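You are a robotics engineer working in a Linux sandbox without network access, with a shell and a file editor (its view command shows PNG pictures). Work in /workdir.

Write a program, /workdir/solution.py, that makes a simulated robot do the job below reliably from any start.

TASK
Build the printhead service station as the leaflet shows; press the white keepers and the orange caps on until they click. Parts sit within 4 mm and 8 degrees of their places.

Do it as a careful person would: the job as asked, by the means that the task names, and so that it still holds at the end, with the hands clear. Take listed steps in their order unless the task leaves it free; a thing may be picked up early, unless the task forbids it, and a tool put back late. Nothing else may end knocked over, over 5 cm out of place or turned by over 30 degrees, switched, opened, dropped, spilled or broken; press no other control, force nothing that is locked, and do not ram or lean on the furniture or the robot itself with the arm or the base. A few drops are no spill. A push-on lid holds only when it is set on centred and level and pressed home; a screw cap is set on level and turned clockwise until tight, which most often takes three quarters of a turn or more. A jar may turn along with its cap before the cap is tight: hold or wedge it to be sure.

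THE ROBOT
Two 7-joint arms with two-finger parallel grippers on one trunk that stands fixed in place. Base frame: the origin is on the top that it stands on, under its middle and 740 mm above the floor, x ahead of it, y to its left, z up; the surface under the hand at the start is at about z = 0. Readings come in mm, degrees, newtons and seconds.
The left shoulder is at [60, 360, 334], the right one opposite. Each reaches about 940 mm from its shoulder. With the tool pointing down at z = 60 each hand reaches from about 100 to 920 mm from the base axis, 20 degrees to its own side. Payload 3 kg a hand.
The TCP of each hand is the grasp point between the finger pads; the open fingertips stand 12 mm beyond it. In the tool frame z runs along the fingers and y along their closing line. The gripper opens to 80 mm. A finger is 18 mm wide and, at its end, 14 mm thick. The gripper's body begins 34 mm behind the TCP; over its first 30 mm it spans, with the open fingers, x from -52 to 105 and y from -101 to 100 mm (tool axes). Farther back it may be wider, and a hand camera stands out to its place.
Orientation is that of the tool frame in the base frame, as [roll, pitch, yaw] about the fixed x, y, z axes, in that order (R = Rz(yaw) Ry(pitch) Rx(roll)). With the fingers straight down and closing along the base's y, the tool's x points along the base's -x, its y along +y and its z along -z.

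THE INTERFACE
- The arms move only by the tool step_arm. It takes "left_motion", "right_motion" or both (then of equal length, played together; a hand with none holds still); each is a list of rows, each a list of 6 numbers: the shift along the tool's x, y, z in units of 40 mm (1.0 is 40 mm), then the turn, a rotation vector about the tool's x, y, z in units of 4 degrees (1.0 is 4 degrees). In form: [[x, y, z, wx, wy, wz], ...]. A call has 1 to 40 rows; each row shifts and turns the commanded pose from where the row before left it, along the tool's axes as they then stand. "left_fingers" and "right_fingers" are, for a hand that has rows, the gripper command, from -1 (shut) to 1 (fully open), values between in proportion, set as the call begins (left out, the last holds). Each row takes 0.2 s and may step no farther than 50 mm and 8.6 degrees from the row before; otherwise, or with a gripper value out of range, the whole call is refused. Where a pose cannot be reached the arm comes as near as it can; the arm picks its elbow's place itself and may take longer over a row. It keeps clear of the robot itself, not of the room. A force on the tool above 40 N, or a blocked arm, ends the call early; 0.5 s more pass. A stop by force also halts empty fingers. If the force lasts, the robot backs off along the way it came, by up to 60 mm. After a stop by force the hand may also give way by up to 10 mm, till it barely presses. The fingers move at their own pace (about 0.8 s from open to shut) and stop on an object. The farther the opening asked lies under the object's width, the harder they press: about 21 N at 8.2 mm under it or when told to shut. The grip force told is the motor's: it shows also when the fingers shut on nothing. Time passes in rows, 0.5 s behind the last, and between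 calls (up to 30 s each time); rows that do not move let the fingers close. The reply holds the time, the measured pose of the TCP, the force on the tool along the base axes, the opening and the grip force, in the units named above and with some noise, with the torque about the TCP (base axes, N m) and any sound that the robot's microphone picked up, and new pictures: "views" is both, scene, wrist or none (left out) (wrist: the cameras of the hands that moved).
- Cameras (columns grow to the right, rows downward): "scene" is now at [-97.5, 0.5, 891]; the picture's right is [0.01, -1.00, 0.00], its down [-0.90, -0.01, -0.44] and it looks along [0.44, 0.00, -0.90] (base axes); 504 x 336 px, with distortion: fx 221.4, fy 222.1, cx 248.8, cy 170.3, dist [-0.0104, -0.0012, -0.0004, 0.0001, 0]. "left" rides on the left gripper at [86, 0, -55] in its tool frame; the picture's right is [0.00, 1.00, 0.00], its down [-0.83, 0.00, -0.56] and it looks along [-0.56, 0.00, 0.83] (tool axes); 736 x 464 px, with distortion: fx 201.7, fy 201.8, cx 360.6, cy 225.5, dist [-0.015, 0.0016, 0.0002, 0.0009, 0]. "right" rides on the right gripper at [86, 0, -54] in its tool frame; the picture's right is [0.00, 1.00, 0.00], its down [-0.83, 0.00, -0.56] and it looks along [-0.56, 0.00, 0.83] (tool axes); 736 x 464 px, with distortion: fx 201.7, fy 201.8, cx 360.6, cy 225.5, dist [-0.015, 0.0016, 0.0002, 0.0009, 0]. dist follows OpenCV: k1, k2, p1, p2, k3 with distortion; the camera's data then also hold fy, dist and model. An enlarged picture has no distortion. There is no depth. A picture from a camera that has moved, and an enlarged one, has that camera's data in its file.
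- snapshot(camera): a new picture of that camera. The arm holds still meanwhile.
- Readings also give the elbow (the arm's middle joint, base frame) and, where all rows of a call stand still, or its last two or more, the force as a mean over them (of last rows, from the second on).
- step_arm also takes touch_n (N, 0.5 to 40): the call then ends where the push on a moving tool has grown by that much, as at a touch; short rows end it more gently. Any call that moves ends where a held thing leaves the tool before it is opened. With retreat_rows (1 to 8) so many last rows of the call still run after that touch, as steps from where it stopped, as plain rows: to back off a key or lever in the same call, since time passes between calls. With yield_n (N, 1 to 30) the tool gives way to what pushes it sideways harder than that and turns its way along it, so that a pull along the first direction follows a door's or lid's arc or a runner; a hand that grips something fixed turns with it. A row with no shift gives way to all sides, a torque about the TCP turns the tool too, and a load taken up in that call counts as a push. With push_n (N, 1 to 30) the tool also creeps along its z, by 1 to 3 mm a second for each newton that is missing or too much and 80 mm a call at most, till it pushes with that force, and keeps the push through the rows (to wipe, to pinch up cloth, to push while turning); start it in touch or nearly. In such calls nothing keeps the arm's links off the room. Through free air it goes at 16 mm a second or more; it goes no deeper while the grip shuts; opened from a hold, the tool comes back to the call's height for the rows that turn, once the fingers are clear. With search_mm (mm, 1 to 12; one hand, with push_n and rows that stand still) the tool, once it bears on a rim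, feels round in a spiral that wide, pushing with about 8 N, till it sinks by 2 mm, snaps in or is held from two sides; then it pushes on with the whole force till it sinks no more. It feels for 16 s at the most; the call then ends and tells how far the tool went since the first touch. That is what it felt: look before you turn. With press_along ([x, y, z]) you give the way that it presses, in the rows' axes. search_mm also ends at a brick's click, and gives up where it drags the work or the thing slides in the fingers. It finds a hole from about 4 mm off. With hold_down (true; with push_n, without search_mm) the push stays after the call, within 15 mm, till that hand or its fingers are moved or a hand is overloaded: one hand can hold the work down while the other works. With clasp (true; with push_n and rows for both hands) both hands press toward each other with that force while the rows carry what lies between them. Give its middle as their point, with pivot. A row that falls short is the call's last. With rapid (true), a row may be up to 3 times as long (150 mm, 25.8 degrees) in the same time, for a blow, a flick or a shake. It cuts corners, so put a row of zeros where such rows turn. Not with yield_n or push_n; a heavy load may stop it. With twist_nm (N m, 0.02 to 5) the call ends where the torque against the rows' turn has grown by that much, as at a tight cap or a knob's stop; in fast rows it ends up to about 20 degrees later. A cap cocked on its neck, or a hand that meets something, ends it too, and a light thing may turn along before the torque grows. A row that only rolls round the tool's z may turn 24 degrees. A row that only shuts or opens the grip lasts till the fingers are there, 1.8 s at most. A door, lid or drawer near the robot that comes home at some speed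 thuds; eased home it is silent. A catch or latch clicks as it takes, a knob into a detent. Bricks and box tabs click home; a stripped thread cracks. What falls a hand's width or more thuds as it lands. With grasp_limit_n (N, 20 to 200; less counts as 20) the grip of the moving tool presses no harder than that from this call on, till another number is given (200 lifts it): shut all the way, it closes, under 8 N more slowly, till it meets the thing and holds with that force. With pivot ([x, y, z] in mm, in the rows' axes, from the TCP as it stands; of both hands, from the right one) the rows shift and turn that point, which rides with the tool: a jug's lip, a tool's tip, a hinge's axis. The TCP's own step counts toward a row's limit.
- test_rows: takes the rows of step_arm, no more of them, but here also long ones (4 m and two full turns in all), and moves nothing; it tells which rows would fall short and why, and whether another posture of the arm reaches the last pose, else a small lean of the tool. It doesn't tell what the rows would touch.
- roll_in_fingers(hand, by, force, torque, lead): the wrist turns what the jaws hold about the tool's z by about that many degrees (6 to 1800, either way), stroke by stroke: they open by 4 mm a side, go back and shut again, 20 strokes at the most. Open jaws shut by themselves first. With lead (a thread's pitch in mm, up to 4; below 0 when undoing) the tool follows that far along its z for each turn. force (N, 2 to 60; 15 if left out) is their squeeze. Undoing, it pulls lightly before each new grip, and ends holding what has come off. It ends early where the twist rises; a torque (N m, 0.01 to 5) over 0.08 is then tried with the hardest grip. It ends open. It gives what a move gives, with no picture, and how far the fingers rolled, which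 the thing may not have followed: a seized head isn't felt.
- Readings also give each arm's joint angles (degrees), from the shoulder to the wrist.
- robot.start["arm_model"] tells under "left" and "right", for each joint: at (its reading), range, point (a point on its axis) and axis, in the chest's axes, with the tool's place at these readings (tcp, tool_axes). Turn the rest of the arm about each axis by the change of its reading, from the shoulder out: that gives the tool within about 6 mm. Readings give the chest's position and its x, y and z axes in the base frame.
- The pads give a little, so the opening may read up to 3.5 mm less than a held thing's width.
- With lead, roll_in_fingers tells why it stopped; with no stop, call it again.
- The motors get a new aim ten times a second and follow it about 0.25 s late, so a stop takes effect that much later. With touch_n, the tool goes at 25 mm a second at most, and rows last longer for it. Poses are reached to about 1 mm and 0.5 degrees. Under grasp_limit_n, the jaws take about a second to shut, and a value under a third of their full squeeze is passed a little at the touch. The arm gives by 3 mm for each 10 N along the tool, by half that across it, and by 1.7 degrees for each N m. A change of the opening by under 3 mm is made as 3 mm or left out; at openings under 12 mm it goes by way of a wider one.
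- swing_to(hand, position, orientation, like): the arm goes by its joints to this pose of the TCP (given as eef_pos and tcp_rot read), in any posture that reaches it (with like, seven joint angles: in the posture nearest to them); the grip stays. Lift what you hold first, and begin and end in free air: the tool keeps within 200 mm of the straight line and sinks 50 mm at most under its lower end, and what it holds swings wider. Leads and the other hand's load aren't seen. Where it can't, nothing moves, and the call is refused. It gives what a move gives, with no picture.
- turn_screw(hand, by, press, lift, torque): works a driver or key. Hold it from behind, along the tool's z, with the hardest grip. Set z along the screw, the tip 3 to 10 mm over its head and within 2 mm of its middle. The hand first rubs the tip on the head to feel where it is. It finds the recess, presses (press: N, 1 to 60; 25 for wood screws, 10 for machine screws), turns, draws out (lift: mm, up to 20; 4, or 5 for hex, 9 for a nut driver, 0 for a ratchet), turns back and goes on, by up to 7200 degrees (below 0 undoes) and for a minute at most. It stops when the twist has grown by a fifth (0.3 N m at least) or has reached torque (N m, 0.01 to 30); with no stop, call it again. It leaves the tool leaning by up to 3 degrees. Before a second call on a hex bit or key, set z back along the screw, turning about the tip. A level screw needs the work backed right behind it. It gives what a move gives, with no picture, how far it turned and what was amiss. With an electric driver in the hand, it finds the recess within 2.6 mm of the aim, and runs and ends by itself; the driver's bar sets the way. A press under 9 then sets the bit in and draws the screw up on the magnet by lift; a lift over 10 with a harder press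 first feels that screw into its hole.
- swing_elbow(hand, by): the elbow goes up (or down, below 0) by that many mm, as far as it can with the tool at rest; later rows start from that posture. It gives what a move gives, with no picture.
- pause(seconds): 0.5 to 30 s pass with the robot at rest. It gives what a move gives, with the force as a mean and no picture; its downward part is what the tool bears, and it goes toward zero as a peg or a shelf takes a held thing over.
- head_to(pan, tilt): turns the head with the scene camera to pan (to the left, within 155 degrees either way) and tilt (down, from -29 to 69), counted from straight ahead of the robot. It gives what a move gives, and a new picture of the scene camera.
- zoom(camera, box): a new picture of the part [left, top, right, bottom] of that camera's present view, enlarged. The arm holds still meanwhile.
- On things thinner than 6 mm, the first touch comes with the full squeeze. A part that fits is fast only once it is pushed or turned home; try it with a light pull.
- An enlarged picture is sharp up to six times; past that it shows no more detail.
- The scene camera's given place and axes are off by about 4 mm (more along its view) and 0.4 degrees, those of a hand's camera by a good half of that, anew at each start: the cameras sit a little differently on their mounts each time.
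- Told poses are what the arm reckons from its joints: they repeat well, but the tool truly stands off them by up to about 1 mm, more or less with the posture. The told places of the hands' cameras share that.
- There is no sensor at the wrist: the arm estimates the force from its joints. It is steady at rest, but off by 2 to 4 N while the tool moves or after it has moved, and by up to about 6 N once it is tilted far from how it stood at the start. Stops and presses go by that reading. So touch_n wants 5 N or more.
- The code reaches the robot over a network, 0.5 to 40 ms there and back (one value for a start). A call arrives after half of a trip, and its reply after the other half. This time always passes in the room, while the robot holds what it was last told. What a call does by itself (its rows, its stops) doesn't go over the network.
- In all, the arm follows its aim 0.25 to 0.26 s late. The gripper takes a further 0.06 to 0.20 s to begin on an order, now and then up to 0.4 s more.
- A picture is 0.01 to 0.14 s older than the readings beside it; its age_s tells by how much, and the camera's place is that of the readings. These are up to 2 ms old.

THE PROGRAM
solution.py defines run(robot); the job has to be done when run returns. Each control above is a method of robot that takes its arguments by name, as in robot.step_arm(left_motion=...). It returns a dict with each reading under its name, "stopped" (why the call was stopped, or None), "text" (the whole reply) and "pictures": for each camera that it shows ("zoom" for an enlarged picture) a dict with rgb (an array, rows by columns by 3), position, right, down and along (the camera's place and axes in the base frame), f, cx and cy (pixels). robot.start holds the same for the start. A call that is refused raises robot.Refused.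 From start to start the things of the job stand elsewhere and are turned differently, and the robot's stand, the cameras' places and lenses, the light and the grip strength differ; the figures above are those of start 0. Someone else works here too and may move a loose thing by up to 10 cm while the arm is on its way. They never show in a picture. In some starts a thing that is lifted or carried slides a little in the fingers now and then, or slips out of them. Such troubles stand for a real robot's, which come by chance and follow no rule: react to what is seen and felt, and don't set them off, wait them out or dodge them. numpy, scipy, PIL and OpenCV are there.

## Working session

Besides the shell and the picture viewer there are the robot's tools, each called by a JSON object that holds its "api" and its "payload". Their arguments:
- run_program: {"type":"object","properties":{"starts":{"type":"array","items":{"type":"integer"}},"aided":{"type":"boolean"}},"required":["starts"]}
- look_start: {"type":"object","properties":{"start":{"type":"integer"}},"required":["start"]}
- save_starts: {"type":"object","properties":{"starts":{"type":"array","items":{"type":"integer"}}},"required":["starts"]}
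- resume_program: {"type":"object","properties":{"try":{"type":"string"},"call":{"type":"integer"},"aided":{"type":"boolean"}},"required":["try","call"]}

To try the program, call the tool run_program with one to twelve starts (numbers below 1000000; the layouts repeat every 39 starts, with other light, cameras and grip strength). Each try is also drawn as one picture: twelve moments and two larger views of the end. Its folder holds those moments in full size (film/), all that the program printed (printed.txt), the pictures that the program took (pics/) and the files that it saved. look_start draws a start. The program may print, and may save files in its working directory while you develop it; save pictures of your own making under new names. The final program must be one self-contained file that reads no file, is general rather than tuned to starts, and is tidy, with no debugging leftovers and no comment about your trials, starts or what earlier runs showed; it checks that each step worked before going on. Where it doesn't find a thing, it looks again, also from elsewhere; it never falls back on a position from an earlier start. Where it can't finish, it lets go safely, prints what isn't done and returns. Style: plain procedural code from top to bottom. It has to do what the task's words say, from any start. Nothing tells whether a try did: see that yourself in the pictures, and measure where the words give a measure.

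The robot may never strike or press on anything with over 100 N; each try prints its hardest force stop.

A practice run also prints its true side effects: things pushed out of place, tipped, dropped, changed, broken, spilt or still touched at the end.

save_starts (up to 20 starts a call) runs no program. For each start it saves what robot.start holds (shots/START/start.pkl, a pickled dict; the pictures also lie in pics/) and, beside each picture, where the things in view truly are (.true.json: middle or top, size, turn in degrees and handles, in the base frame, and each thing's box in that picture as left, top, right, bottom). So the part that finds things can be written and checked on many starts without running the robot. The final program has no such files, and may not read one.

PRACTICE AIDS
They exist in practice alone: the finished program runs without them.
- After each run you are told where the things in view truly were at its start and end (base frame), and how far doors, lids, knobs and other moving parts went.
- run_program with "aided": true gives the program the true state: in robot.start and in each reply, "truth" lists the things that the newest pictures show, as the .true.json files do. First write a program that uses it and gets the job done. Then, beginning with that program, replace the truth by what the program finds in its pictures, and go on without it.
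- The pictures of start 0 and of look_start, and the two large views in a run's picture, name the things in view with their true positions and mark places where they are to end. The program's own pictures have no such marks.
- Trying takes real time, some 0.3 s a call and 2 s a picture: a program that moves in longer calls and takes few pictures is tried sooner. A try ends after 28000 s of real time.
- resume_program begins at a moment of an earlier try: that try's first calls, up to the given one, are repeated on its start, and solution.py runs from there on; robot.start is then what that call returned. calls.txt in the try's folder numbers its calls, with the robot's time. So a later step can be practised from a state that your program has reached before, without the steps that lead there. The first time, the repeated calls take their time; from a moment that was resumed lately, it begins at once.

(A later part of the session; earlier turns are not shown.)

```bash
cd /workdir; cat src/e_find.py
```

```text
# ---------------------------------------------------------------- telling things from the bench by colour

TINTS = np.float32([[1, -0.5, 1 / 3], [-1, -0.5, 1 / 3], [0, 1, 1 / 3]])
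BENCH = [(x, y, 0) for x in (130, 440) for y in (-430, 560)]


def disc(radius):
    return cv2.getStructuringElement(cv2.MORPH_ELLIPSE, (2 * round(radius) + 1,) * 2)


def widened(mask, radius):
    return cv2.dilate(mask.astype(np.uint8), disc(radius)) > 0


def patched(mask, per_mm):
    """The mask with narrow gaps closed and small holes filled."""
    closed = cv2.morphologyEx(mask.astype(np.uint8), cv2.MORPH_CLOSE, disc(1.2 * per_mm))
    _, holes, stats, _ = cv2.connectedComponentsWithStats(1 - closed, connectivity=4)
    return (closed > 0) | (stats[:, cv2.CC_STAT_AREA] < 600 * per_mm ** 2)[holes]


def outline(view, solids):
    """The pixels that the convex solids cover."""
    mask = np.zeros(view["rgb"].shape[:2], np.uint8)
    for corners in apply(inverse(view["eye"]), solids):
        ahead, behind = corners[corners[:, 2] > 10], corners[corners[:, 2] <= 10, None]
        if len(ahead):
            cuts = ahead + (behind - ahead) * (ahead[:, 2:] - 10) / (ahead[:, 2:] - behind[..., 2:])
            corners = np.r_[ahead, cuts.reshape(-1, 3)]
            pixels = view["f"] * corners[:, :2] / corners[:, 2:] + view["centre"]
            cv2.fillConvexPoly(mask, cv2.convexHull(np.rint(8 * pixels).astype(np.int32)), 1, shift=3)
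    return mask > 0


def robot_outline(world, view):
    mask = outline(view, apply(np.concatenate([STAND, view["tool"] @ hand_blocks(view["opening"])[:7]]), CUBE))
    directions = unit(np.array([way for way in itertools.product((-1, 0, 1), repeat=3) if any(way)], float))
    for hand, arm in world["arms"].items():
        centres = ball_centres(arm, view["postures"][hand])
        ahead = (apply(inverse(view["eye"]), centres)[:, 2] > arm["radius"]) & ((arm["link"] < 5) | (hand != view["hand"]))
        mask |= outline(view, centres[ahead, None] + (arm["radius"][ahead, None, None] + 8) * directions)
    return widened(mask, 3)


def sort_colours(world, view):
    """Adds to the view which pixels show the bench and which show each of the things' colours."""
    tints = np.log(cv2.GaussianBlur(view["rgb"].astype(np.float32), (0, 0), 1.0) + 10) @ TINTS
    seen, known, per_mm = ~robot_outline(world, view), world["bench tint"], view["f"] / view["eye"][2, 3]
    if view["hand"] not in known:
        known[view["hand"]] = np.median(tints[seen & outline(view, [BENCH])], axis=0)
    bench = known[view["hand"]]
    alike = seen & (np.linalg.norm((tints - bench)[..., :2], axis=2) < 0.1) & (tints[..., 2] > bench[2] - 0.8)
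    for thing in station_of(world):
        alike &= ~outline(view, hull_of(thing["kind"], thing["pose"]))
    if alike.mean() > 0.03:
        bench = np.median(tints[alike], axis=0)
    redness, blueness, brightness = np.moveaxis(tints - bench, 2, 0)
    weight, lit = (sum(part * cv2.blur(np.float32(image), (round(mm * per_mm),) * 2) for mm, part in ((60, 1), (130, 0.05)))
                   for image in (alike, alike * brightness))
    brightness = brightness - lit / (weight + 0.001)
    colours = dict(orange=redness > 0.28, blue=blueness > 0.7, green=(redness < -0.3) & (blueness < 0.45))
    coloured = colours["orange"] | colours["blue"] | colours["green"]
    neutral = (blueness > 0.11) & ~coloured
    colours["grey"] = neutral & ~widened(coloured, 2)
    colours["pale"] = colours["grey"] & (brightness > -0.1)
    colours["any"] = coloured | neutral
    view.update(seen=seen, per_mm=per_mm, neutral=neutral, redness=redness, brightness=brightness,
                colours={colour: patched(mask, per_mm) for colour, mask in colours.items()})
    return view


# ---------------------------------------------------------------- recognising things by their outlines

PATCH = 96


def station_of(world):
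    return [thing for thing in world["things"] if thing["seat"] is not None]


def loose_of(world, kind):
    return [thing for thing in world["things"] if thing["seat"] is None and thing["kind"] == kind]


def place_station(world, pose):
    for thing in station_of(world):
        thing["pose"] = pose @ thing["seat"]


def join_station(world):
    """Makes the kind of thing that the chassis and the parts in it are together."""
    pieces = [(KINDS[thing["kind"]], thing["seat"]) for thing in station_of(world)] or [(KINDS["chassis"], shift())]
    solids = [apply(seat, solid) for kind, seat in pieces for solid in kind["shape"]["solids"]]
    KINDS["station"] = make_kind("any", KINDS["chassis"]["size"], solids, blocks=[seat @ piece for kind, seat in pieces for piece in kind["blocks"]])


def hull_of(kind, pose):
    return apply(pose, KINDS[kind]["shape"]["points"])[None] if KINDS[kind]["round"] else apply(pose @ KINDS[kind]["blocks"], CUBE)


def cover(view, kind, pose):
    """The pixels that such a thing covers, and those of them that must show its colour: a pale thing's sides take on the bench's."""
    hull = hull_of(kind, pose)
    whole = outline(view, hull)
    return whole, outline(view, np.maximum(hull, [-np.inf, -np.inf, hull[..., 2].max() - 3])) if KINDS[kind]["colour"] == "pale" else whole


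def evidence(world, view, kind):
    """The pixels that speak for a loose thing of the kind, and those that speak against it."""
    colour = KINDS[kind]["colour"]
    mask = view["colours"][colour] & view["seen"]
    against = view["seen"] & ~(view["colours"][colour] | view["neutral"])
    leaflet = outline(view, apply(world["room"][:1], CUBE))
    if leaflet.any():
        thick = cv2.morphologyEx(np.uint8(mask & ~leaflet), cv2.MORPH_OPEN, disc(3 * view["per_mm"])) > 0
        mask = mask & (thick | ~widened(leaflet, 6 * view["per_mm"]))
    for thing in station_of(world) if kind != "station" else ():
        own = KINDS[thing["kind"]]["colour"]
        if own == colour or {own, colour} <= {"pale", "grey", "black"}:
            covered = widened(outline(view, hull_of(thing["kind"], thing["pose"])), 2.5 * view["per_mm"])
            if own == "black":
                tips = widened(outline(view, apply(thing["pose"] @ POST_TIPS, CUBE)), 2.5 * view["per_mm"])
                covered = tips | covered & ~view["colours"]["pale"]
            mask = mask & ~covered
    return mask, against


def cut_out(view, spot, kind, image):
    """A small view of the image round the spot, about twice as wide as a thing of the kind."""
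    centre = project(view, spot)
    scale = PATCH / 2.2 * apply(inverse(view["eye"]), spot)[2] / view["f"] / np.linalg.norm(KINDS[kind]["size"])
    small = cv2.warpAffine(cv2.GaussianBlur(np.float32(image), (0, 0), max(0.3 / scale, 0.3)),
                           np.c_[scale * np.eye(2), PATCH / 2 - scale * centre], (PATCH, PATCH))
    return dict(rgb=small, eye=view["eye"], f=view["f"] * scale, centre=(view["centre"] - centre) * scale + PATCH / 2)


def match_outlines(view, blob, against, kind, level):
    """For each way that the kind can rest: how well its outline covers the blob and spares what is against it, and the pose."""
    spot = on_level(view, np.argwhere(blob).mean(axis=0)[::-1], level + KINDS[kind]["size"].min() / 2)
    patch, contra = cut_out(view, spot, kind, blob), cut_out(view, spot, kind, against)["rgb"]
    pro, area = patch["rgb"], blob.sum() * (patch["f"] / view["f"]) ** 2
    matches = []
    for rest in [spin(), spin(z=180)] if kind == "station" else RESTS[:4 if KINDS[kind]["round"] else 6]:
        best = -np.inf, None
        for heading in [0] if KINDS[kind]["round"] and abs(rest[2, 2]) > 0.9 else np.arange(0, 180, 7.5):
            pose = resting(kind, spin(z=heading) @ rest, *spot[:2], level)
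            shown, lit = cover(patch, kind, pose)
            left, top, width, height = cv2.boundingRect(shown.astype(np.uint8))
            gains, losses = (cv2.matchTemplate(weights, np.float32(mask[top:top + height, left:left + width]), cv2.TM_CCORR)
                             for weights, mask in ((pro, shown), (contra, lit)))
            _, gain, _, corner = cv2.minMaxLoc(gains - losses)
            score = gain / max(area, 0.6 * lit.sum())
            if score > best[0]:
                middle = middle_of(dict(kind=kind, pose=pose))
                best = score, shift(*on_level(patch, project(patch, middle) + corner - [left, top], middle[2]) - middle) @ pose
        matches.append(best)
    return matches


def levels_under(world, view, pixel, kind):
    """The heights on which a thing that shows at the pixel may rest: the bench, or parts of the station."""
    if kind == "station" or not world["mishaps"]:
        return [0.0]
    size, levels = KINDS[kind]["size"], set()
    for piece in [block(-900, 900, -900, 900, -1, 0), *(world["things"][0]["pose"] @ KINDS["station"]["blocks"])]:
        top = apply(piece, [0, 0, 1])[2]
        spot = on_level(view, pixel, top + size.min() / 2) - [0, 0, size.min() / 2]
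        if np.linalg.norm(piece[:3, :2]) > 5 and point_gaps(spot, piece[None]) < size.min() / 2:
            levels.add(round(top))
    under = on_level(view, pixel, size.min() / 2) * [1, 1, 0]
    if point_gaps(under, blocks_of(world["things"][0])) < 0.1:
        levels.discard(0)
    return sorted(levels)


def sightings(world, view, kind, mask, against):
    """Blobs in the view that may be things of the kind, each with the poses that match it."""
    count, blobs, stats, centres = cv2.connectedComponentsWithStats(mask.astype(np.uint8))
    size, eye, found = np.sort(KINDS[kind]["size"]), view["eye"][:3, 3], []
    for k in range(1, count):
        spot, ray = on_level(view, centres[k], 8), rays_through(view, centres[k])
        area = stats[k, cv2.CC_STAT_AREA] * (np.linalg.norm(spot - eye) / view["f"]) ** 2 * (ray @ view["eye"][:3, 2]) ** 3
        on_bench = world["bench"][0] < spot[1] < world["bench"][1] and spot[0] > -60 and point_gaps(spot, world["room"][:2]) > 2
        if not on_bench or not 0.3 * size[0] * size[1] < area < 2.6 * size[1] * size[2]:
            continue
        blob, levels = blobs == k, levels_under(world, view, centres[k], kind)
        rim = widened(blob, 7) & ~widened(blob, 3) & view["seen"]
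        if any(levels) or (rim & view["colours"]["any"]).sum() < 0.6 * rim.sum():
            matches = sorted((match for level in levels for match in match_outlines(view, blob, against, kind, level)), key=lambda match: -match[0])
            if matches and matches[0][0] > 0.4:
                cut = (widened(blob, 3) & ~view["seen"]).any() or blob.sum() > blob[2:-2, 2:-2].sum()
                found.append(dict(kind=kind, pose=matches[0][1], score=matches[0][0] - 0.4 * cut, view=view,
                                  poses=[pose for score, pose in matches[:10] if score > matches[0][0] - 0.2]))
    return found


def agreement(view, kind, pose, mask, against):
    """How far the view's colours bear such a thing out (1 at best), with the share of the thing that shows."""
    inside, lit = cover(view, kind, pose)
    shown = lit & view["seen"]
    if shown.sum() < 20:
        return 0.0, 0.0
    spilt = mask & widened(inside, 5 * view["per_mm"]) & ~inside
    score = (shown.sum() - 0.3 * (shown & ~mask).sum() - 1.2 * (shown & against).sum() - spilt.sum()) / shown.sum()
    if KINDS[kind]["colour"] in ("pale", "grey"):
        dim, bright = np.percentile(view["brightness"][shown], (35, 70))
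        score += 0.5 * np.clip((dim - 0.28 if KINDS[kind]["colour"] == "pale" else 0.33 - bright) / 0.3, -1, 0.3)
    return score, (shown.sum() / lit.sum() * in_picture(view, project(view, hull_of(kind, pose)), 0).mean()) ** 3


def hollow_end(view, kind, pose):
    """1 where the view shows that the part's hollow end lies as the pose has it, -1 where it is the other way round, else 0."""
    for height, side in ((KINDS[kind]["size"][2], 1), (0, -1)) if kind == "cap" else ():
        way = view["eye"][:3, 3] - apply(pose, [0, 0, height])
        pixels = project(view, apply(pose, [(x, y, height) for x in np.arange(-4, 4.1, 0.5) for y in (-6, 0, 6)]))
        if (side * pose[:3, 2] @ unit(way) - 0.32) * view["f"] / np.linalg.norm(way) > 0.45 and in_picture(view, pixels, 2).all():
            return side if np.percentile(sample(view["redness"], pixels[None]), 4) < 0.2 else -side
    return 0


def hand_shape(opening):
    return make_shape(apply(hand_blocks(opening)[:7], CUBE))


def blockers(view, things):
    """What may hide parts of a thing in the view: the hand and those of the things that are near."""
    near_by = [thing for thing in things if in_picture(view, project(view, apply(blocks_of(thing), CUBE)), -200).any()]
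    return [(hand_shape(view["opening"]), view["tool"]), *((KINDS[thing["kind"]]["shape"], thing["pose"]) for thing in near_by)]


def same_rest(kind, first, second, mm):
    """Whether two poses of a part are nearly the same, but for turns that leave it looking alike."""
    apart = np.linalg.norm(middle_of(dict(kind=kind, pose=first)) - middle_of(dict(kind=kind, pose=second)))
    along = first[:3, 0] @ second[:3, 0]
    return apart < mm and first[:3, 2] @ second[:3, 2] > 0.96 and (KINDS[kind]["round"] or (along if kind == "station" else abs(along)) > 0.96)


def is_upright(thing):
    return thing["pose"][2, 2] > 0.9


def is_perched(thing):
    """Whether a loose part lies on something other than the bench."""
    return lowest(blocks_of(thing)) > 2 or np.abs(thing["pose"][2, :3]).max() < 0.998


def slanted(views, proofs, kind, start):
    """The pose near the start, at any slant, whose outlines best cover the kind's colour in all the views."""
    middle = middle_of(dict(kind=kind, pose=start))
    weights = [1.2 * mask - 0.2 * view["seen"] - 0.6 * against for view, (mask, against) in zip(views, proofs)]
    patches = [cut_out(view, middle, kind, image) for view, image in zip(views, weights)]
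    best, centred = (-np.inf, start), shift(z=KINDS[kind]["size"][2] / 2)
    for size in np.r_[0, np.geomspace(1, 0.12, 500)]:
        step = size * RANDOM.normal(0, [4, 4, 4, 20, 20, 20]) * (RANDOM.random(6) < 0.5)
        pose = nudged(best[1] @ centred, step) @ inverse(centred)
        gain = sum(patch["rgb"][outline(patch, hull_of(kind, pose))].sum() for patch in patches)
        best = max(best, (gain, pose), key=lambda option: option[0])
    return best[1]


def refined(views, others, kind, start):
    """The pose near the start that fits the views' edges best, and the share of them that was found."""
    perched = is_perched(dict(kind=kind, pose=start))
    spread = np.array([2, 2, 2, 5, 5, 5] if perched else [3, 3, 0.1, 0.03, 0.03, 5], float)
    if KINDS[kind]["round"] and abs(start[2, 2]) > 0.9:
        spread[5] = 0.03
    pose, share = fit_edges(views, lambda view, pose: visible_edges(view, KINDS[kind]["shape"], pose, others[id(view)]), start, spread)
    if KINDS[kind]["round"] and abs(pose[2, 2]) < 0.99:
        pose = pose @ spin(z=heading_of(pose[2]))
    return (pose if perched else settled(kind, pose)), share


def likelihood(world, views, proofs, kind, pose, known):
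    """How well the views' colours bear the pose out, with a little extra for a likely rest and for a known pose."""
    scores, weights = np.transpose([agreement(view, kind, pose, *proof) for view, proof in zip(views, proofs)])
    likely = kind != "cap" and pose[2, 2] > (-0.7 if world["mishaps"] else 0.9)
    wrong_way = sum(hollow_end(view, kind, pose) for view in views) < 0
    return scores @ weights / (weights.sum() + 0.15) - 0.3 * wrong_way + 0.11 * likely + 0.12 * any(same_rest(kind, pose, old, 8) for old in known)


def recognise(world, views, kind, known):
    """The things of the kind that the views show, the likeliest first; poses like the known ones are preferred."""
    proofs, found, size = [evidence(world, view, kind) for view in views], [], KINDS[kind]["size"].max()
    others = {id(view): blockers(view, station_of(world) if kind != "station" else []) for view in views}
    blobs = [blob for view, proof in zip(views, proofs) for blob in sightings(world, view, kind, *proof)]
    for blob in sorted(blobs, key=lambda blob: -blob["score"]):
        if any(np.linalg.norm(middle_of(blob) - middle_of(thing)) < 0.5 * size for thing in found):
            continue
        starts, options = blob["poses"] + [old for old in known if np.linalg.norm(old[:3, 3] - blob["pose"][:3, 3]) < size], []
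        close = blob["view"]["per_mm"] > 2.5
        if close and len(views) > 1 and point_gaps(middle_of(blob) * [1, 1, 0], blocks_of(world["things"][0])) < size / 2:
            starts += [slanted(views, proofs, kind, start) for start in starts]
        for start in starts:
            pose, share = refined(views if close else [blob["view"]], others, kind, start)
            score = likelihood(world, views, proofs, kind, pose, known) + 0.6 * share + 0.6 * close * (share - 0.65)
            options.append(dict(kind=kind, pose=pose, share=share, score=score))
        found.append(max(options, key=lambda thing: thing["score"]))
        note("  seen", kind, middle_of(found[-1]), found[-1]["pose"][2, :3], round(found[-1]["score"], 2), round(found[-1]["share"], 2), "|", [(round(float(o["score"]), 2), round(float(o["share"]), 2)) for o in sorted(options, key=lambda o: -o["score"])[1:6]])
    return sorted(found, key=lambda thing: -thing["score"])


# ---------------------------------------------------------------- surveying the bench

# Rounds of viewpoints, as (x, distance to the hand's own side, heading, tilt).
VIEWPOINTS = [[(350, 400, 180, 19), (350, 120, 180, 19)],
              [(420, 540, 180, 14), (420, 250, 180, 14), (400, -10, 180, 14)],
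              [(300, 230, 90, 20), (300, 230, 270, 20)]]
# How far (mm) round its supposed place a part is looked for: one whose way round is in doubt, and one that has gone astray.
CLOSE_LOOK, WIDE_LOOK = 30, 110
LEAFLET_WIDTH = 420
GRID_X, GRID_Y = np.arange(200, 620, 4), np.arange(-800, 800, 4)
GRID = np.stack(np.broadcast_arrays(GRID_X[:, None], GRID_Y, 0), axis=-1)


def map_bench(views):
    """For a grid over the bench: the cells that some view shows, that some view shows bare, and that some view shows pale."""
    shown, bare, pale = np.zeros((3, len(GRID_X), len(GRID_Y)), bool)
    for view in views:
        pixels = project(view, GRID)
        seen, taken, light = (sample(np.uint8(mask), pixels) > 0 for mask in (view["seen"], view["colours"]["any"], view["colours"]["pale"]))
        seen &= in_picture(view, pixels, 1)
        shown, bare, pale = shown | seen, bare | seen & ~taken, pale | seen & light
    return shown, bare, pale


def large_patches(world, shown, covered):
    """The cells at the back of the bench that lie under things of some size."""
    at_back = (GRID[..., 0] > 420) & (GRID_Y > world["bench"][0] + 50) & (GRID_Y < world["bench"][1] - 50)
    return cv2.morphologyEx(np.uint8(covered), cv2.MORPH_OPEN, np.ones((11, 15), np.uint8)) & shown & at_back


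def find_leaflet(world, shown, bare, pale):
    """Finds the bench's ends and the lower edge of the leaflet."""
    world["bench"] = GRID_Y[bare[GRID_X < 440].mean(axis=0) > 0.3][[0, -1]] + [-20, 20]
    large = large_patches(world, shown, ~bare)
    front = large.argmax(axis=0)
    sheet = large.any(axis=0) & pale[np.minimum(front + 2, len(GRID_X) - 1), np.arange(len(GRID_Y))]
    sheet &= np.abs(GRID_X[front] - np.median(GRID_X[front[sheet]] if sheet.any() else 0)) < 25
    sheet = max(np.split(np.flatnonzero(sheet), np.flatnonzero(np.diff(GRID_Y[sheet]) > 100) + 1), key=len)
    if len(sheet) > 60:
        slope, foot = theilslopes(GRID_X[front[sheet]] - 2, GRID_Y[sheet], method="joint")[:2]
        middle, width = GRID_Y[sheet[[0, -1]]].mean(), LEAFLET_WIDTH + abs(LEAFLET_WIDTH - np.ptp(GRID_Y[sheet])) + 4
        world["room"] = leaflet_blocks(shift(foot + slope * middle, middle) @ spin(z=-np.degrees(slope)), width)


def find_bystanders(world, shown, bare):
    """Adds to the room whatever else of some size stands at the back."""
    known = np.concatenate([STAND, *(blocks_of(thing) for thing in world["things"])])
    beside_leaflet = np.abs(apply(inverse(world["room"][0]), GRID)[..., 1]) > 1.15
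    large = large_patches(world, shown, ~bare & beside_leaflet & (point_gaps(GRID, known) > 10))
    others = [block(GRID_X[top] - 4, GRID_X[top] + 120, GRID_Y[left] - 10, GRID_Y[left + across_it - 1] + 10, 0, 60)
              for left, top, across_it, _, area in cv2.connectedComponentsWithStats(large)[2][1:] if area > 40]
    world["room"] = np.array([*world["room"][:2], *others])


def steps_left(world):
    return [(kind, seat) for kind, seat in STEPS if not any(thing["seat"] is seat for thing in world["things"])]


def take_stock(world, views):
    """Renews where the station and the loose parts are; tells whether all were found."""
    before = world["things"]
    join_station(world)
    stations = recognise(world, views, "station", [thing["pose"] for thing in before[:1]])
    if not stations or stations[0]["score"] < 1.05:
        return False
    world["things"] = station_of(world) or [dict(kind="chassis", seat=shift())]
    place_station(world, stations[0]["pose"])
    wanted = [kind for kind, _ in steps_left(world)]
    candidates = [found for kind in dict.fromkeys(wanted)
                  for found in recognise(world, views, kind, [old["pose"] for old in before if old["kind"] == kind]) if found["score"] > 0.85 - 0.15 * is_perched(found)]
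    for found in candidates:
        dismissed = sum(np.linalg.norm(middle_of(found) - place) < 10 for place in world["dismissed"])
        found["score"] -= 0.3 * is_perched(found) + 0.3 * dismissed
    for found in sorted(candidates, key=lambda found: -found["score"]):
        kind, pose = found["kind"], found["pose"]
        if kind in wanted and all(point_gaps(middle_of(found), blocks_of(thing)) > 3 for thing in world["things"] if thing["seat"] is None):
            plain = is_upright(found) and not is_perched(found) and kind != "cap"
            thing = next((old for old in before if old["kind"] == kind and old["seat"] is None and same_rest(kind, pose, old["pose"], 8)),
                         dict(kind=kind, seat=None, failed=[], doubt=0 if plain else CLOSE_LOOK))
            world["things"].append(dict(thing, pose=pose, doubt=min(thing["doubt"], CLOSE_LOOK)))
            wanted.remove(kind)
    return not wanted


def survey(world):
    """Looks over the whole bench, from ever more places until everything is found; tells whether it was."""
    views = []
    for viewpoints in VIEWPOINTS:
        for hand in sorted(HANDS, key=lambda hand: is_parked(world, hand)):
            for x, y, heading, tilt in viewpoints if park(world, other_hand(hand)) else ():
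                if swing_to_pose(world, hand, shift(x, y * side_of(hand), 400) @ pointing_down(heading, tilt)):
                    open_wide(world, hand)
                    views += [sort_colours(world, enlarge(world, hand, [218, top, 518, top + 189])) for top in (5, 120)]
        if views:
            shown, bare, pale = map_bench(views)
            find_leaflet(world, shown, bare, pale)
            complete = take_stock(world, views)
            find_bystanders(world, shown, bare)
            if complete:
                return True
    return False
```

```bash
cd /workdir; cat src/f_plan.py
```

```text
# ---------------------------------------------------------------- choosing grasps and places

HOVER = 65
TILTS = (0, 8, -8, 16, -16, 24, -24, 34, -32, 42)
APPROACH_PLAY, RELEASE_PLAY = 10.0, 4.0


def grasps(thing):
    """Ways to take the part where it rests, as (cost, tool pose, width)."""
    kind, pose = KINDS[thing["kind"]], thing["pose"]
    heights = apply(pose, kind["shape"]["points"])[:, 2]
    hold = apply(pose, [0, 0, kind["hold"] if is_upright(thing) else 0.62 * kind["size"][2]])
    if not is_upright(thing):
        hold[2] = max(middle_of(thing)[2], heights.max() - 8)
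    if kind["round"] and abs(pose[2, 2]) > 0.99:
        closings = [(heading, 0) for heading in np.arange(0, 360, 22.5)]
    else:
        closings = [(heading_of(pose[:, k]) + side, k) for k in range(3) for side in (-90, 90)
                    if abs(pose[2, k]) < 0.5 and kind["size"][k] < 70]
    dodges = itertools.product((0, -5, 5), (0, 3)) if is_perched(thing) else [(0, 0)]
    for (heading, k), tilt, (aside, up) in itertools.product(closings, TILTS, dodges):
        centre = hold + (middle_of(thing) - hold) @ pose[:3, k] * pose[:3, k]
        tool = shift(*centre) @ pointing_down(heading, tilt) @ shift(aside, 0, -6)
        tool[2, 3] += max(heights.min() + 1, hold[2] - 6) + up - lowest(tool @ FINGER[0])
        if block_gaps(tool @ np.array(PALM), blocks_of(thing)).min() > 1:
            yield 1.2 * abs(tilt) + 20 * (k == 2) + 4 * abs(aside) + 10 * up + round(10 * abs(pose[2, k])) * 10, tool, kind["size"][k]


def gripped(thing, tool):
    """The part's pose in the tool's frame once the fingers have squared and centred it."""
    kind = KINDS[thing["kind"]]
    grip = inverse(tool) @ thing["pose"] @ shift(z=kind["size"][2] / 2)
    k = np.argmax(np.abs(grip[1, :3]))
    closing = grip[:3, :3] @ (grip[1, :3] * ([1, 1, 0] if kind["round"] and k < 2 else np.eye(3)[k]))
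    return nudged(grip, np.r_[0, -grip[1, 3], 0, turn_onto(closing, [0, 1, 0])]) @ shift(z=-kind["size"][2] / 2)


def set_downs(kind, grip):
    """For a part held so: the quarter turns that it would still lack once set down, with the tool's tilt for that."""
    for axis, sign in itertools.product(range(3), (1, -1)):
        up = sign * grip[:3, axis]
        exact = np.degrees(np.arctan2(up[0], -up[2]))
        tilt = np.clip(exact, min(TILTS), max(TILTS))
        if abs(up[1]) < 0.2 and abs(exact - tilt) < 19 and (axis == 2 or not KINDS[kind]["round"] or axis == np.argmin(np.abs(grip[1, :2]))):
            yield (1 - sign if axis == 2 else 1), tilt


def free_spots(world, hand, without=None):
    """A few places on the bench, far from other things, easy for the hand to reach and not far from the chassis."""
    spots = np.array([(x, y, 8) for x in range(200, 481, 20) for y in range(-440, 441, 20)], float)
    room = point_gaps(spots, obstacles(world, without))
    shoulder = np.linalg.norm(spots[:, :2] - world["arms"][hand]["point"][1, :2], axis=1)
    costs = (np.maximum(100 - room, 0) + 0.4 * np.maximum(np.abs(shoulder - 470) - 60, 0)
             + 0.1 * np.linalg.norm(spots - world["things"][0]["pose"][:3, 3], axis=1))
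    chosen = []
    for k in np.argsort(costs):
        if room[k] > 45 and all(np.linalg.norm(spots[k] - spot) > 90 for spot in chosen):
            chosen.append(spots[k])
    return [spot[:2] for spot in chosen[:4]]


def settled(kind, pose):
    """Where a part comes to rest that is let go on the bench nearly level."""
    k = np.argmax(np.abs(pose[2, :3]))
    turn = spin(*turn_onto(pose[:3, k] * np.sign(pose[2, k]), [0, 0, 1])) @ shift(*-pose[:3, 3]) @ pose
    return resting(kind, turn, *middle_of(dict(kind=kind, pose=pose))[:2])


def priced(world, hand, tool, opening, blocks, start):
    """The cost and the posture of hovering over the tool pose."""
    key = hand, opening, (tool.round(1) + 0.0).tobytes()
    if key not in world["stances"]:
        world["stances"][key] = stances(world, hand, tool, opening, blocks, HOVER)
    return best_stance(world["stances"][key], start)


def plan_seating(world, thing, seat, hold, start):
    """The best way to bring a part that is held so into its seat."""
    blocks, best = obstacles(world, thing), None
    for turn in np.arange(0, 360, 22.5) if KINDS[thing["kind"]]["round"] else (0, 180):
        goal = seat @ spin(z=turn)
        tool = world["things"][0]["pose"] @ goal @ inverse(hold["grip"])
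        cost, posture = priced(world, hold["hand"], tool, hold["width"] + RELEASE_PLAY, blocks, start)
        if posture is not None and (best is None or cost < best["cost"]):
            best = dict(cost=cost, tool=tool, posture=posture, goal=goal)
    return best


def plan_set_down(world, thing, seat, hold, start, turns_left):
    """A way to put a part that is held so on the bench, so many turns from upright, where the next move can take it."""
    blocks, kind, grip = obstacles(world, thing), thing["kind"], hold["grip"]
    turns = [pointing_down(heading, tilt) for left, tilt in set_downs(kind, grip) if left == turns_left for heading in range(0, 360, 30)]
    for spot in free_spots(world, hold["hand"], thing):
        options = []
        for turn in turns:
            tool = resting(kind, turn @ grip, *spot) @ inverse(grip)
            tool[2, 3] += np.clip(0.8 - lowest(tool @ hand_blocks(hold["width"])), 0, 2.5)
            cost, posture = priced(world, hold["hand"], tool, hold["width"] + APPROACH_PLAY, blocks, start)
            if posture is not None and block_gaps(tool @ grip @ KINDS[kind]["blocks"], blocks).min() > 20:
                options.append(dict(cost=cost, tool=tool, posture=posture))
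        for option in sorted(options, key=lambda option: option["cost"])[:4]:
            later = dict(thing, pose=settled(kind, option["tool"] @ grip), failed=[])
            future = dict(world, things=[later if other is thing else other for other in world["things"]], held=None)
            if seat is None or plan_move(future, later, seat, turns_left - 1):
                return option
    return None


def plan_release(world, thing, seat, hold, start, turns_left):
    """The release of a held part: in its seat for turns_left below zero, or else on the bench."""
    if turns_left < 0:
        release = plan_seating(world, thing, seat, hold, start)
    else:
        release = plan_set_down(world, thing, seat, hold, start, turns_left)
    return release and {**release, "turns left": turns_left}


def plan_move(world, thing, seat, turns_left):
    """The best grasp and release that take the part to its seat, or to a rest with so many turns to go."""
    if turns_left < 0 and thing["pose"][2, 2] < 0.9:
        return None
    blocks, best = obstacles(world, thing), None
    for extra, group in itertools.groupby(sorted(grasps(thing), key=lambda grasp: grasp[0]), key=lambda grasp: grasp[0]):
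        picks = []
        if best and extra + 35 > best[0]:
            break
        for (_, tool, width), hand in itertools.product(group, HANDS):
            hold = dict(hand=hand, width=width, grip=gripped(thing, tool), tool=tool)
            tried = any(hand == other and near(tool, failed, 15, 6) for other, failed in thing["failed"])
            if not tried and (turns_left < 0 or turns_left in dict(set_downs(thing["kind"], hold["grip"]))):
                cost, hold["posture"] = priced(world, hand, tool, width + APPROACH_PLAY, blocks, posture_of(world, hand))
                if hold["posture"] is not None:
                    picks.append((cost + extra + 8 * (not is_parked(world, other_hand(hand))), hold))
        for cost, hold in sorted(picks, key=lambda pick: pick[0])[:None if turns_left < 0 else 2]:
            if best and cost + (15 if turns_left < 0 else 35) > best[0]:
                break
            release = plan_release(world, thing, seat, hold, hold["posture"], turns_left)
            if release and (best is None or cost + release["cost"] < best[0]):
                best = cost + release["cost"], hold, release
    return best and best[1:]


def plan_transfer(world, thing, seat):
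    world["stances"] = {}
    return next(filter(None, (plan_move(world, thing, seat, turns_left) for turns_left in range(-(seat is not None), 3))), None)


def plan_push(world, thing, seat):
    """A way to slide a part with the fingers' side, from where it cannot be taken to where it can."""
    blocks, middle, options = obstacles(world, thing), middle_of(thing), []
    corners, room = corners_of(thing) - middle, min(block_gaps(blocks_of(thing), blocks).min(), 8) - 1
    first = heading_of(thing["pose"][:, np.argmin(np.abs(thing["pose"][2, :3]))])
    for heading, far in itertools.product(first + np.arange(0, 360, 45 if KINDS[thing["kind"]]["round"] else 90), (25, 50)):
        way, aside = spin(z=heading)[:3, :2].T
        if any(block_gaps(shift(*part * way) @ blocks_of(thing), blocks).min() < room for part in range(5, far + 10, 10)):
            continue
        opening = np.clip(np.ptp(corners @ aside) - 40, 0, 30)
        for hand, side, tilt in itertools.product(HANDS, (0, 180), (0, 16, -16)):
            tool = shift(*middle + ((corners @ way).min() - 14) * way) @ pointing_down(heading + side, tilt)
            tool[2, 3] += 1.5 - lowest(tool @ FINGER[0])
            end = shift(*(far + 5) * way) @ tool
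            cost, posture = priced(world, hand, tool, opening, blocks, posture_of(world, hand))
            if posture is not None:
                cost += abs(tilt) + priced(world, hand, end, opening, blocks, posture)[0]
                options.append(dict(cost=cost, hand=hand, posture=posture, opening=opening, tool=tool, end=end, way=far * way))
    tried = []
    for option in sorted(options, key=lambda option: option["cost"]):
        later = dict(thing, pose=shift(*option["way"]) @ thing["pose"], failed=[])
        future = dict(world, things=[later if other is thing else other for other in world["things"]])
        if np.isfinite(option["cost"]) and list(option["way"]) not in tried and plan_transfer(future, later, seat):
            return option
        tried.append(list(option["way"]))
    return None
```

```bash
cd /workdir; cat src/g_job.py
```

```text
# ---------------------------------------------------------------- close looks


def view_of(world, hand, thing, margin):
    return sort_colours(world, look(world, hand, corners_of(thing), margin))


def find_again(world, thing, views):
    """Finds a loose part anew in the views; tells whether it is there."""
    kind, old, astray = thing["kind"], thing["pose"], thing["doubt"] == WIDE_LOOK
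    twins = [middle_of(other) for other in loose_of(world, kind) if other is not thing and other["doubt"] < WIDE_LOOK]
    found = [seen for seen in recognise(world, views, kind, [] if astray else [old])
             if seen["score"] > 0.9 - 0.2 * (astray and is_perched(seen)) + 0.001 * np.linalg.norm(middle_of(seen) - middle_of(thing))
             and all(np.linalg.norm(middle_of(seen) - twin) > 10 for twin in twins)]
    if found:
        pose = max(found, key=lambda seen: seen["score"] - 0.3 * is_perched(seen))["pose"]
        turn = heading_of(pose[:3, :2].T @ old[:3, 0])
        if not KINDS[kind]["round"] or abs(pose[2, 2]) < 0.9:
            turn = 180 * round(turn / 180)
        thing["pose"] = pose @ spin(z=turn)
    return bool(found)


def vantage_points(world, thing):
    """Postures from which a hand's camera sees the part, the handiest first; a lying part is seen from one of its ends."""
    middle, blocks, options = middle_of(thing), obstacles(world), []
    for hand, heading, tilt in itertools.product(HANDS, range(0, 360, 30), (0, 20)):
        way = spin(z=heading)[:3, 0]
        tool = shift(*(middle + (40 + tilt) * way + [0, 0, 118 - tilt])) @ pointing_down(heading, tilt)
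        cost, posture = best_stance(stances(world, hand, tool, 80, blocks, 0), posture_of(world, hand))
        if posture is not None:
            sideways = abs(way @ thing["pose"][:3, 2]) < 0.8 and abs(thing["pose"][2, 2]) < 0.5
            hidden = point_gaps(np.linspace(middle, apply(tool, MOUNT[:3, 3]), 40), obstacles(world, thing)).min() < 3
            options.append((cost + 8 * (not is_parked(world, other_hand(hand))) + 100 * sideways + 150 * hidden, hand, posture, way))
    return [option[1:] for option in sorted(options, key=lambda option: option[0])]


def inspect(world, thing):
    """Settles where a part is and which way round; a part that is not seen from three sides is struck off."""
    middle, views, ways, found = middle_of(thing), [], [], False
    for hand, posture, way in vantage_points(world, thing):
        if all(way @ other < 0.4 for other in ways) and park(world, other_hand(hand)) and swing(world, hand, posture):
            open_wide(world, hand)
            views, ways = views + [view_of(world, hand, thing, thing["doubt"])], ways + [way]
            wanted = 1 if thing["doubt"] == WIDE_LOOK else 3 if is_perched(thing) else 1 + KINDS[thing["kind"]]["round"]
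            found = len(views) >= wanted and find_again(world, thing, views)
            if len(views) == 3 or found and (thing["doubt"] == WIDE_LOOK or not is_perched(thing)):
                break
    else:
        found = find_again(world, thing, views) if views else thing["doubt"] == CLOSE_LOOK
    if found:
        thing["doubt"] = CLOSE_LOOK if thing["doubt"] == WIDE_LOOK else 0
        return
    if thing["doubt"] == CLOSE_LOOK:
        world["dismissed"].append(middle)
    world["things"] = [other for other in world["things"] if other is not thing]
    world["mishaps"] += 1


def refit_station(world, view):
    """Corrects the station's pose from a close view; tells whether it is where it was thought to be."""
    start, others = world["things"][0]["pose"], blockers(view, [thing for thing in world["things"] if thing["seat"] is None])
    pose, share = fit_shape(view, KINDS["station"]["shape"], start, [2.5, 2.5, 0.1, 0.03, 0.03, 1], others)
    note("station", step_between(start, pose), round(share, 2))
    if share > 0.5:
        place_station(world, settled("station", pose))
    return share > 0.5


def refit_grip(world, view, thing, hold):
    """Corrects how the part sits between the fingers, where it may have slid; tells whether it was seen there."""
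    inside = dict(view, eye=world["mount"][hold["hand"]])
    fits = [fit_shape(inside, KINDS[thing["kind"]]["shape"], hold["grip"], [slide, 0.15, slide, 0.3, twist, 0.3],
                      [(hand_shape(view["opening"]), shift())]) for slide, twist in ((1.5, 2.5), (4, 8))]
    for pose, share in fits: note("grip", step_between(hold["grip"], pose), round(share, 2))
    pose, share = fits[int(fits[1][1] > fits[0][1] + 0.05)]
    if share > 0.3:
        hold["grip"] = pose
    thing["pose"] = view["tool"] @ hold["grip"]
    return share > 0.3


def sits_in_seat(world, hand, thing):
    view = look(world, hand, corners_of(thing), 15)
    others = blockers(view, [other for other in world["things"] if other is not thing])
    pose, share = fit_shape(view, KINDS[thing["kind"]]["shape"], thing["pose"], [1.5, 1.5, 0.7, 2, 2, 0.03 if KINDS[thing["kind"]]["round"] else 2], others)
    note("seated", step_between(thing["pose"], pose), round(share, 2))
    return share > 0.35 and near(pose, thing["pose"], 3.5, 7)


# ---------------------------------------------------------------- taking, seating and putting down

# How far above its seat each part first meets its guide, and where a part is tried next (mm) if it does not go in.
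LEADS = dict(pad=14.2, hood=28, spring=36.2, wiper=9.2, sled=16.2, keeper=10.2, cap=5)
OFFSETS = [(0, 0), (0, 0), (1.2, 0), (-0.6, 1), (-0.6, -1)]
CLICKING = ("keeper", "cap")


def has_hold(world, hold):
    return 0.6 * hold["width"] < world["now"][hold["hand"] + "_width"] < hold["width"] + 2.5


def rise(world, hand, height):
    """Draws the tool straight up to the height."""
    if height > world["aim"][hand][2, 3] + 1:
        glide(world, hand, shift(z=height - world["aim"][hand][2, 3]) @ world["aim"][hand], 15)


def fits_at(world, thing, hand, tool, opening):
    pieces = tool @ hand_blocks(opening)
    return block_gaps(pieces, obstacles(world, thing)).min() > -0.7 and lowest(pieces) > -0.5 and in_reach(world, hand, tool)


def take(world, thing, hold):
    """Picks the part up; tells whether the hand holds it."""
    hand, planned = hold["hand"], thing["pose"]
    if not (park(world, other_hand(hand)) and swing(world, hand, hold["posture"])):
        thing["failed"].append((hand, hold["tool"]))
        return False
    set_fingers(world, hand, hold["width"] + APPROACH_PLAY)
    if not is_perched(thing) and not find_again(world, thing, [view_of(world, hand, thing, 15)]):
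        thing["failed"].append((hand, hold["tool"]))
        thing["doubt"] = WIDE_LOOK
        return False
    tool = hold["tool"] = thing["pose"] @ inverse(planned) @ hold["tool"]
    if not same_rest(thing["kind"], planned, thing["pose"], 8):
        return False
    if not fits_at(world, thing, hand, tool, hold["width"] + APPROACH_PLAY):
        thing["failed"].append((hand, tool))
        return False
    if glide(world, hand, shift(z=40) @ tool) and glide(world, hand, tool, 5, touch_n=7):
        set_fingers(world, hand, 0)
        note("took", step_between(tool, tool_of(world, hand)), hold["width"], world["now"][hand + "_width"])
        if has_hold(world, hold):
            world["held"] = thing
            thing["grip"] = hold["grip"] = gripped(thing, tool_of(world, hand))
            rise(world, hand, tool[2, 3] + HOVER)
            return True
        set_fingers(world, hand, hold["width"] + APPROACH_PLAY)
    rise(world, hand, tool[2, 3] + HOVER)
    thing["failed"].append((hand, tool))
    thing["doubt"] = WIDE_LOOK
    return False


def let_go(world, thing, hold, play):
    hand = hold["hand"]
    thing["pose"], world["held"] = tool_of(world, hand) @ hold["grip"], None
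    set_fingers(world, hand, hold["width"] + play)
    rise(world, hand, world["aim"][hand][2, 3] + HOVER)


def set_down(world, thing, hold, tool):
    """Lowers the held part to the tool pose and lets go, unless something stops it well above that."""
    hand = hold["hand"]
    glide(world, hand, shift(z=45) @ tool)
    if has_hold(world, hold):
        glide(world, hand, tool, 4, touch_n=6)
    short = tool_of(world, hand)[2, 3] - tool[2, 3]
    if has_hold(world, hold) and short < 14:
        if short > 1.5:
            glide(world, hand, shift(z=-min(short, 4)) @ world["aim"][hand])
        let_go(world, thing, hold, APPROACH_PLAY)
        thing.update(pose=settled(thing["kind"], thing["pose"]), failed=[])
    else:
        rise(world, hand, tool[2, 3] + HOVER)


def aim_at_seat(world, thing, hold, goal):
    """The tool pose that puts the held part in its seat, from one picture of both; None if either is amiss."""
    hand = hold["hand"]
    thing["pose"] = tool_of(world, hand) @ hold["grip"]
    view = look(world, hand, np.r_[corners_of(thing), corners_of(dict(thing, pose=world["things"][0]["pose"] @ goal))], 22)
    if not refit_grip(world, view, thing, hold):
        return None
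    if not refit_station(world, view):
        world["stale"] = True
        return None
    tool = world["things"][0]["pose"] @ goal @ inverse(hold["grip"])
    return tool if fits_at(world, thing, hand, tool, hold["width"] + RELEASE_PLAY) else None


def press(world, hand, forces, heard):
    """Presses straight down, ever harder, until there have been more clicks than were heard before."""
    for force in forces:
        if world["clicks"] == heard:
            glide(world, hand, shift(z=-4 - 0.4 * force) @ world["aim"][hand], 1, touch_n=force)


def press_with_fingertips(world, hand, thing, heard):
    tool = tool_of(world, hand)
    top = apply(thing["pose"], [0, 0, KINDS[thing["kind"]]["size"][2]])
    tool[:3, 3] = top - 12 * tool[:3, 2]
    set_fingers(world, hand, 0)
    if glide(world, hand, shift(z=12) @ tool):
        glide(world, hand, shift(z=-4) @ tool, 2, touch_n=7)
        press(world, hand, (16, 26, 36), heard)
    rise(world, hand, tool[2, 3] + HOVER)


def feel_round(world, hand, radius):
    """Presses down lightly while the tool goes once round a small level circle."""
    aim, angles = world["aim"][hand], np.radians(np.arange(0, 361, 45))
    circle = np.pad(radius * np.c_[np.cos(angles), np.sin(angles)], ((1, 2), (0, 1)))
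    rows = np.pad(np.diff(circle, axis=0) @ aim[:3, :3] / 40, ((0, 0), (0, 3)))
    call(world, "step_arm", **{hand + "_motion": rows.tolist()}, push_n=8, press_along=(-aim[2, :3]).tolist())
    tool = tool_of(world, hand)
    world["aim"][hand] = tool if world["now"]["stopped"] else shift(z=tool[2, 3] - aim[2, 3]) @ aim


def insert(world, thing, hold, goal):
    """Lowers the held part into its seat, feeling for the way where it catches; tells whether it went in."""
    hand, above, heard = hold["hand"], LEADS[thing["kind"]] + 7, world["clicks"]
    tool = aim_at_seat(world, thing, hold, goal)
    for x, y in OFFSETS:
        if tool is None or not glide(world, hand, shift(z=above) @ tool, 15):
            return False
        tool = aim_at_seat(world, thing, hold, goal)
        if tool is None or not glide(world, hand, shift(x, y, above) @ tool):
            return False
        glide(world, hand, shift(x, y, -5) @ tool, 2.5, touch_n=7)
        for radius in (0.8, 1.5, 2.2, None):
            short = tool_of(world, hand)[2, 3] - tool[2, 3]
            note("down", step_between(tool, tool_of(world, hand)))
            if world["clicks"] > heard or short < 3 and has_hold(world, hold):
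                return True
            if radius and has_hold(world, hold):
                feel_round(world, hand, radius)
        rise(world, hand, tool[2, 3] + above)
    return False


def seat_part(world, thing, seat, hold, goal):
    """Puts the held part in its seat, presses it home if it is one that clicks, and checks it."""
    hand, clicks, heard = hold["hand"], thing["kind"] in CLICKING, world["clicks"]
    if not insert(world, thing, hold, goal):
        return
    if clicks:
        press(world, hand, (16, 24), heard)
    let_go(world, thing, hold, RELEASE_PLAY)
    thing["pose"] = world["things"][0]["pose"] @ seat
    sits = sits_in_seat(world, hand, thing)
    if clicks and sits and world["clicks"] == heard:
        press_with_fingertips(world, hand, thing, heard)
    if world["clicks"] > heard if clicks else sits:
        thing["seat"] = seat
        join_station(world)
    else:
        thing["doubt"] = WIDE_LOOK
        world["mishaps"] += 1


def carries(world, hold):
    return world["held"] is not None and has_hold(world, hold)


def put_back(world, thing, hold):
    """Puts the held part down where it came from, or else on a free spot, or else on whatever is under it."""
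    hand = hold["hand"]
    note("PUT BACK")
    rise(world, hand, 100)
    for turns_left in (None, 0, 1, 0, 1, 2)[is_perched(dict(thing, pose=hold["tool"] @ hold["grip"])):]:
        if carries(world, hold):
            world["stances"] = {}
            release = hold if turns_left is None else plan_set_down(world, thing, None, hold, posture_of(world, hand), turns_left)
            if release and swing(world, hand, release["posture"]):
                set_down(world, thing, hold, release["tool"])
    if carries(world, hold):
        glide(world, hand, shift(z=10 - world["aim"][hand][2, 3]) @ world["aim"][hand], 5, touch_n=6)
        let_go(world, thing, hold, APPROACH_PLAY)
        thing["doubt"] = WIDE_LOOK
    thing["failed"].append((hand, hold["tool"]))


def deliver(world, thing, seat, hold, release):
    """Takes the held part to its release; if that goes wrong, it is put back, or noted as fallen."""
    hand = hold["hand"]
    for _ in range(3):
        if release and carries(world, hold) and swing(world, hand, release["posture"]):
            if release["turns left"] < 0:
                seat_part(world, thing, seat, hold, release["goal"])
            else:
                set_down(world, thing, hold, release["tool"])
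            break
        if release and carries(world, hold):
            world["stances"] = {}
            release = plan_release(world, thing, seat, hold, posture_of(world, hand), release["turns left"])
    if carries(world, hold):
        put_back(world, thing, hold)
    if world["held"]:
        note("FELL")
        thing.update(pose=resting(thing["kind"], spin(), *tool_of(world, hand)[:2, 3]), doubt=WIDE_LOOK, failed=[])
        world["held"] = None
        world["mishaps"] += 1
        rise(world, hand, 120)


# ---------------------------------------------------------------- the job


def push_part(world, thing, seat):
    """Slides the part to where it can be taken; tells whether there was a way to try."""
    plan = None if is_perched(thing) else plan_push(world, thing, seat)
    note("PUSH", thing["kind"], plan and plan["hand"])
    if plan and park(world, other_hand(plan["hand"])) and swing(world, plan["hand"], plan["posture"]):
        hand = plan["hand"]
        set_fingers(world, hand, plan["opening"])
        if glide(world, hand, shift(z=40) @ plan["tool"]) and glide(world, hand, plan["tool"], 5, touch_n=7):
            glide(world, hand, plan["end"], 5, touch_n=12)
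            glide(world, hand, shift(*-4 * unit(plan["way"])) @ world["aim"][hand])
            thing["pose"] = shift(*plan["way"]) @ thing["pose"]
        rise(world, hand, plan["tool"][2, 3] + HOVER)
        thing["doubt"] = WIDE_LOOK
    return bool(plan)


def move_part(world, thing, seat):
    """Moves the part one step nearer to its seat (or just aside, without a seat); tells whether there was a way to try."""
    plan = plan_transfer(world, thing, seat)
    note("PLAN", thing["kind"], plan and (plan[0]["hand"], plan[1]["turns left"]))
    if plan and take(world, thing, plan[0]):
        deliver(world, thing, seat, *plan)
    return bool(plan)


def work_on(world, kind, seat):
    """Does whatever comes next for one step of the leaflet."""
    if world["stale"] or not loose_of(world, kind):
        note("SURVEY")
        world["stale"] = False
        survey(world)
    parts = sorted(loose_of(world, kind), key=lambda thing: (not is_perched(thing), thing["doubt"] < WIDE_LOOK, not is_upright(thing), thing["doubt"]))
    for thing in parts:
        if thing["doubt"]:
            note("INSPECT", kind, thing["doubt"])
            return inspect(world, thing)
        if move_part(world, thing, seat):
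            return
    for thing in parts:
        if thing["failed"]:
            thing["failed"] = []
            return
        if push_part(world, thing, seat):
            return
        others = [other for other in world["things"] if other["seat"] is None and other is not thing]
        for other in sorted(others, key=lambda other: np.linalg.norm(middle_of(other) - middle_of(thing)))[:2]:
            if np.linalg.norm(middle_of(other) - middle_of(thing)) < 120 and move_part(world, other, None):
                return
    world["stale"], world["unreached"] = True, {hand: [] for hand in HANDS}


def get_ready(world):
    """Parks both arms and calibrates their cameras."""
    for hand, arm in world["arms"].items():
        parked = tool_in(arm, world["other posture"][other_hand(hand)])
        glide(world, hand, parked, 35, **{hand + "_fingers": 1.0})
    for hand in HANDS:
        for x, y in ((310, 430), (310, 250), (250, 100)):
            tool = shift(x, y * side_of(hand), 120) @ pointing_down(180, 25)
            if park(world, other_hand(hand)) and swing_to_pose(world, hand, tool) and calibrate_camera(world, hand):
                break


def run(robot):
    world = make_world(robot)
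    get_ready(world)
    for kind, seat in STEPS:
        for _ in range(16):
            work_on(world, kind, seat)
            if any(thing["seat"] is seat for thing in world["things"]):
                break
        else:
            break
    for hand in HANDS:
        park(world, hand)
    if steps_left(world):
        print("Not done: these parts are not in place:", ", ".join(kind for kind, _ in steps_left(world)))
```

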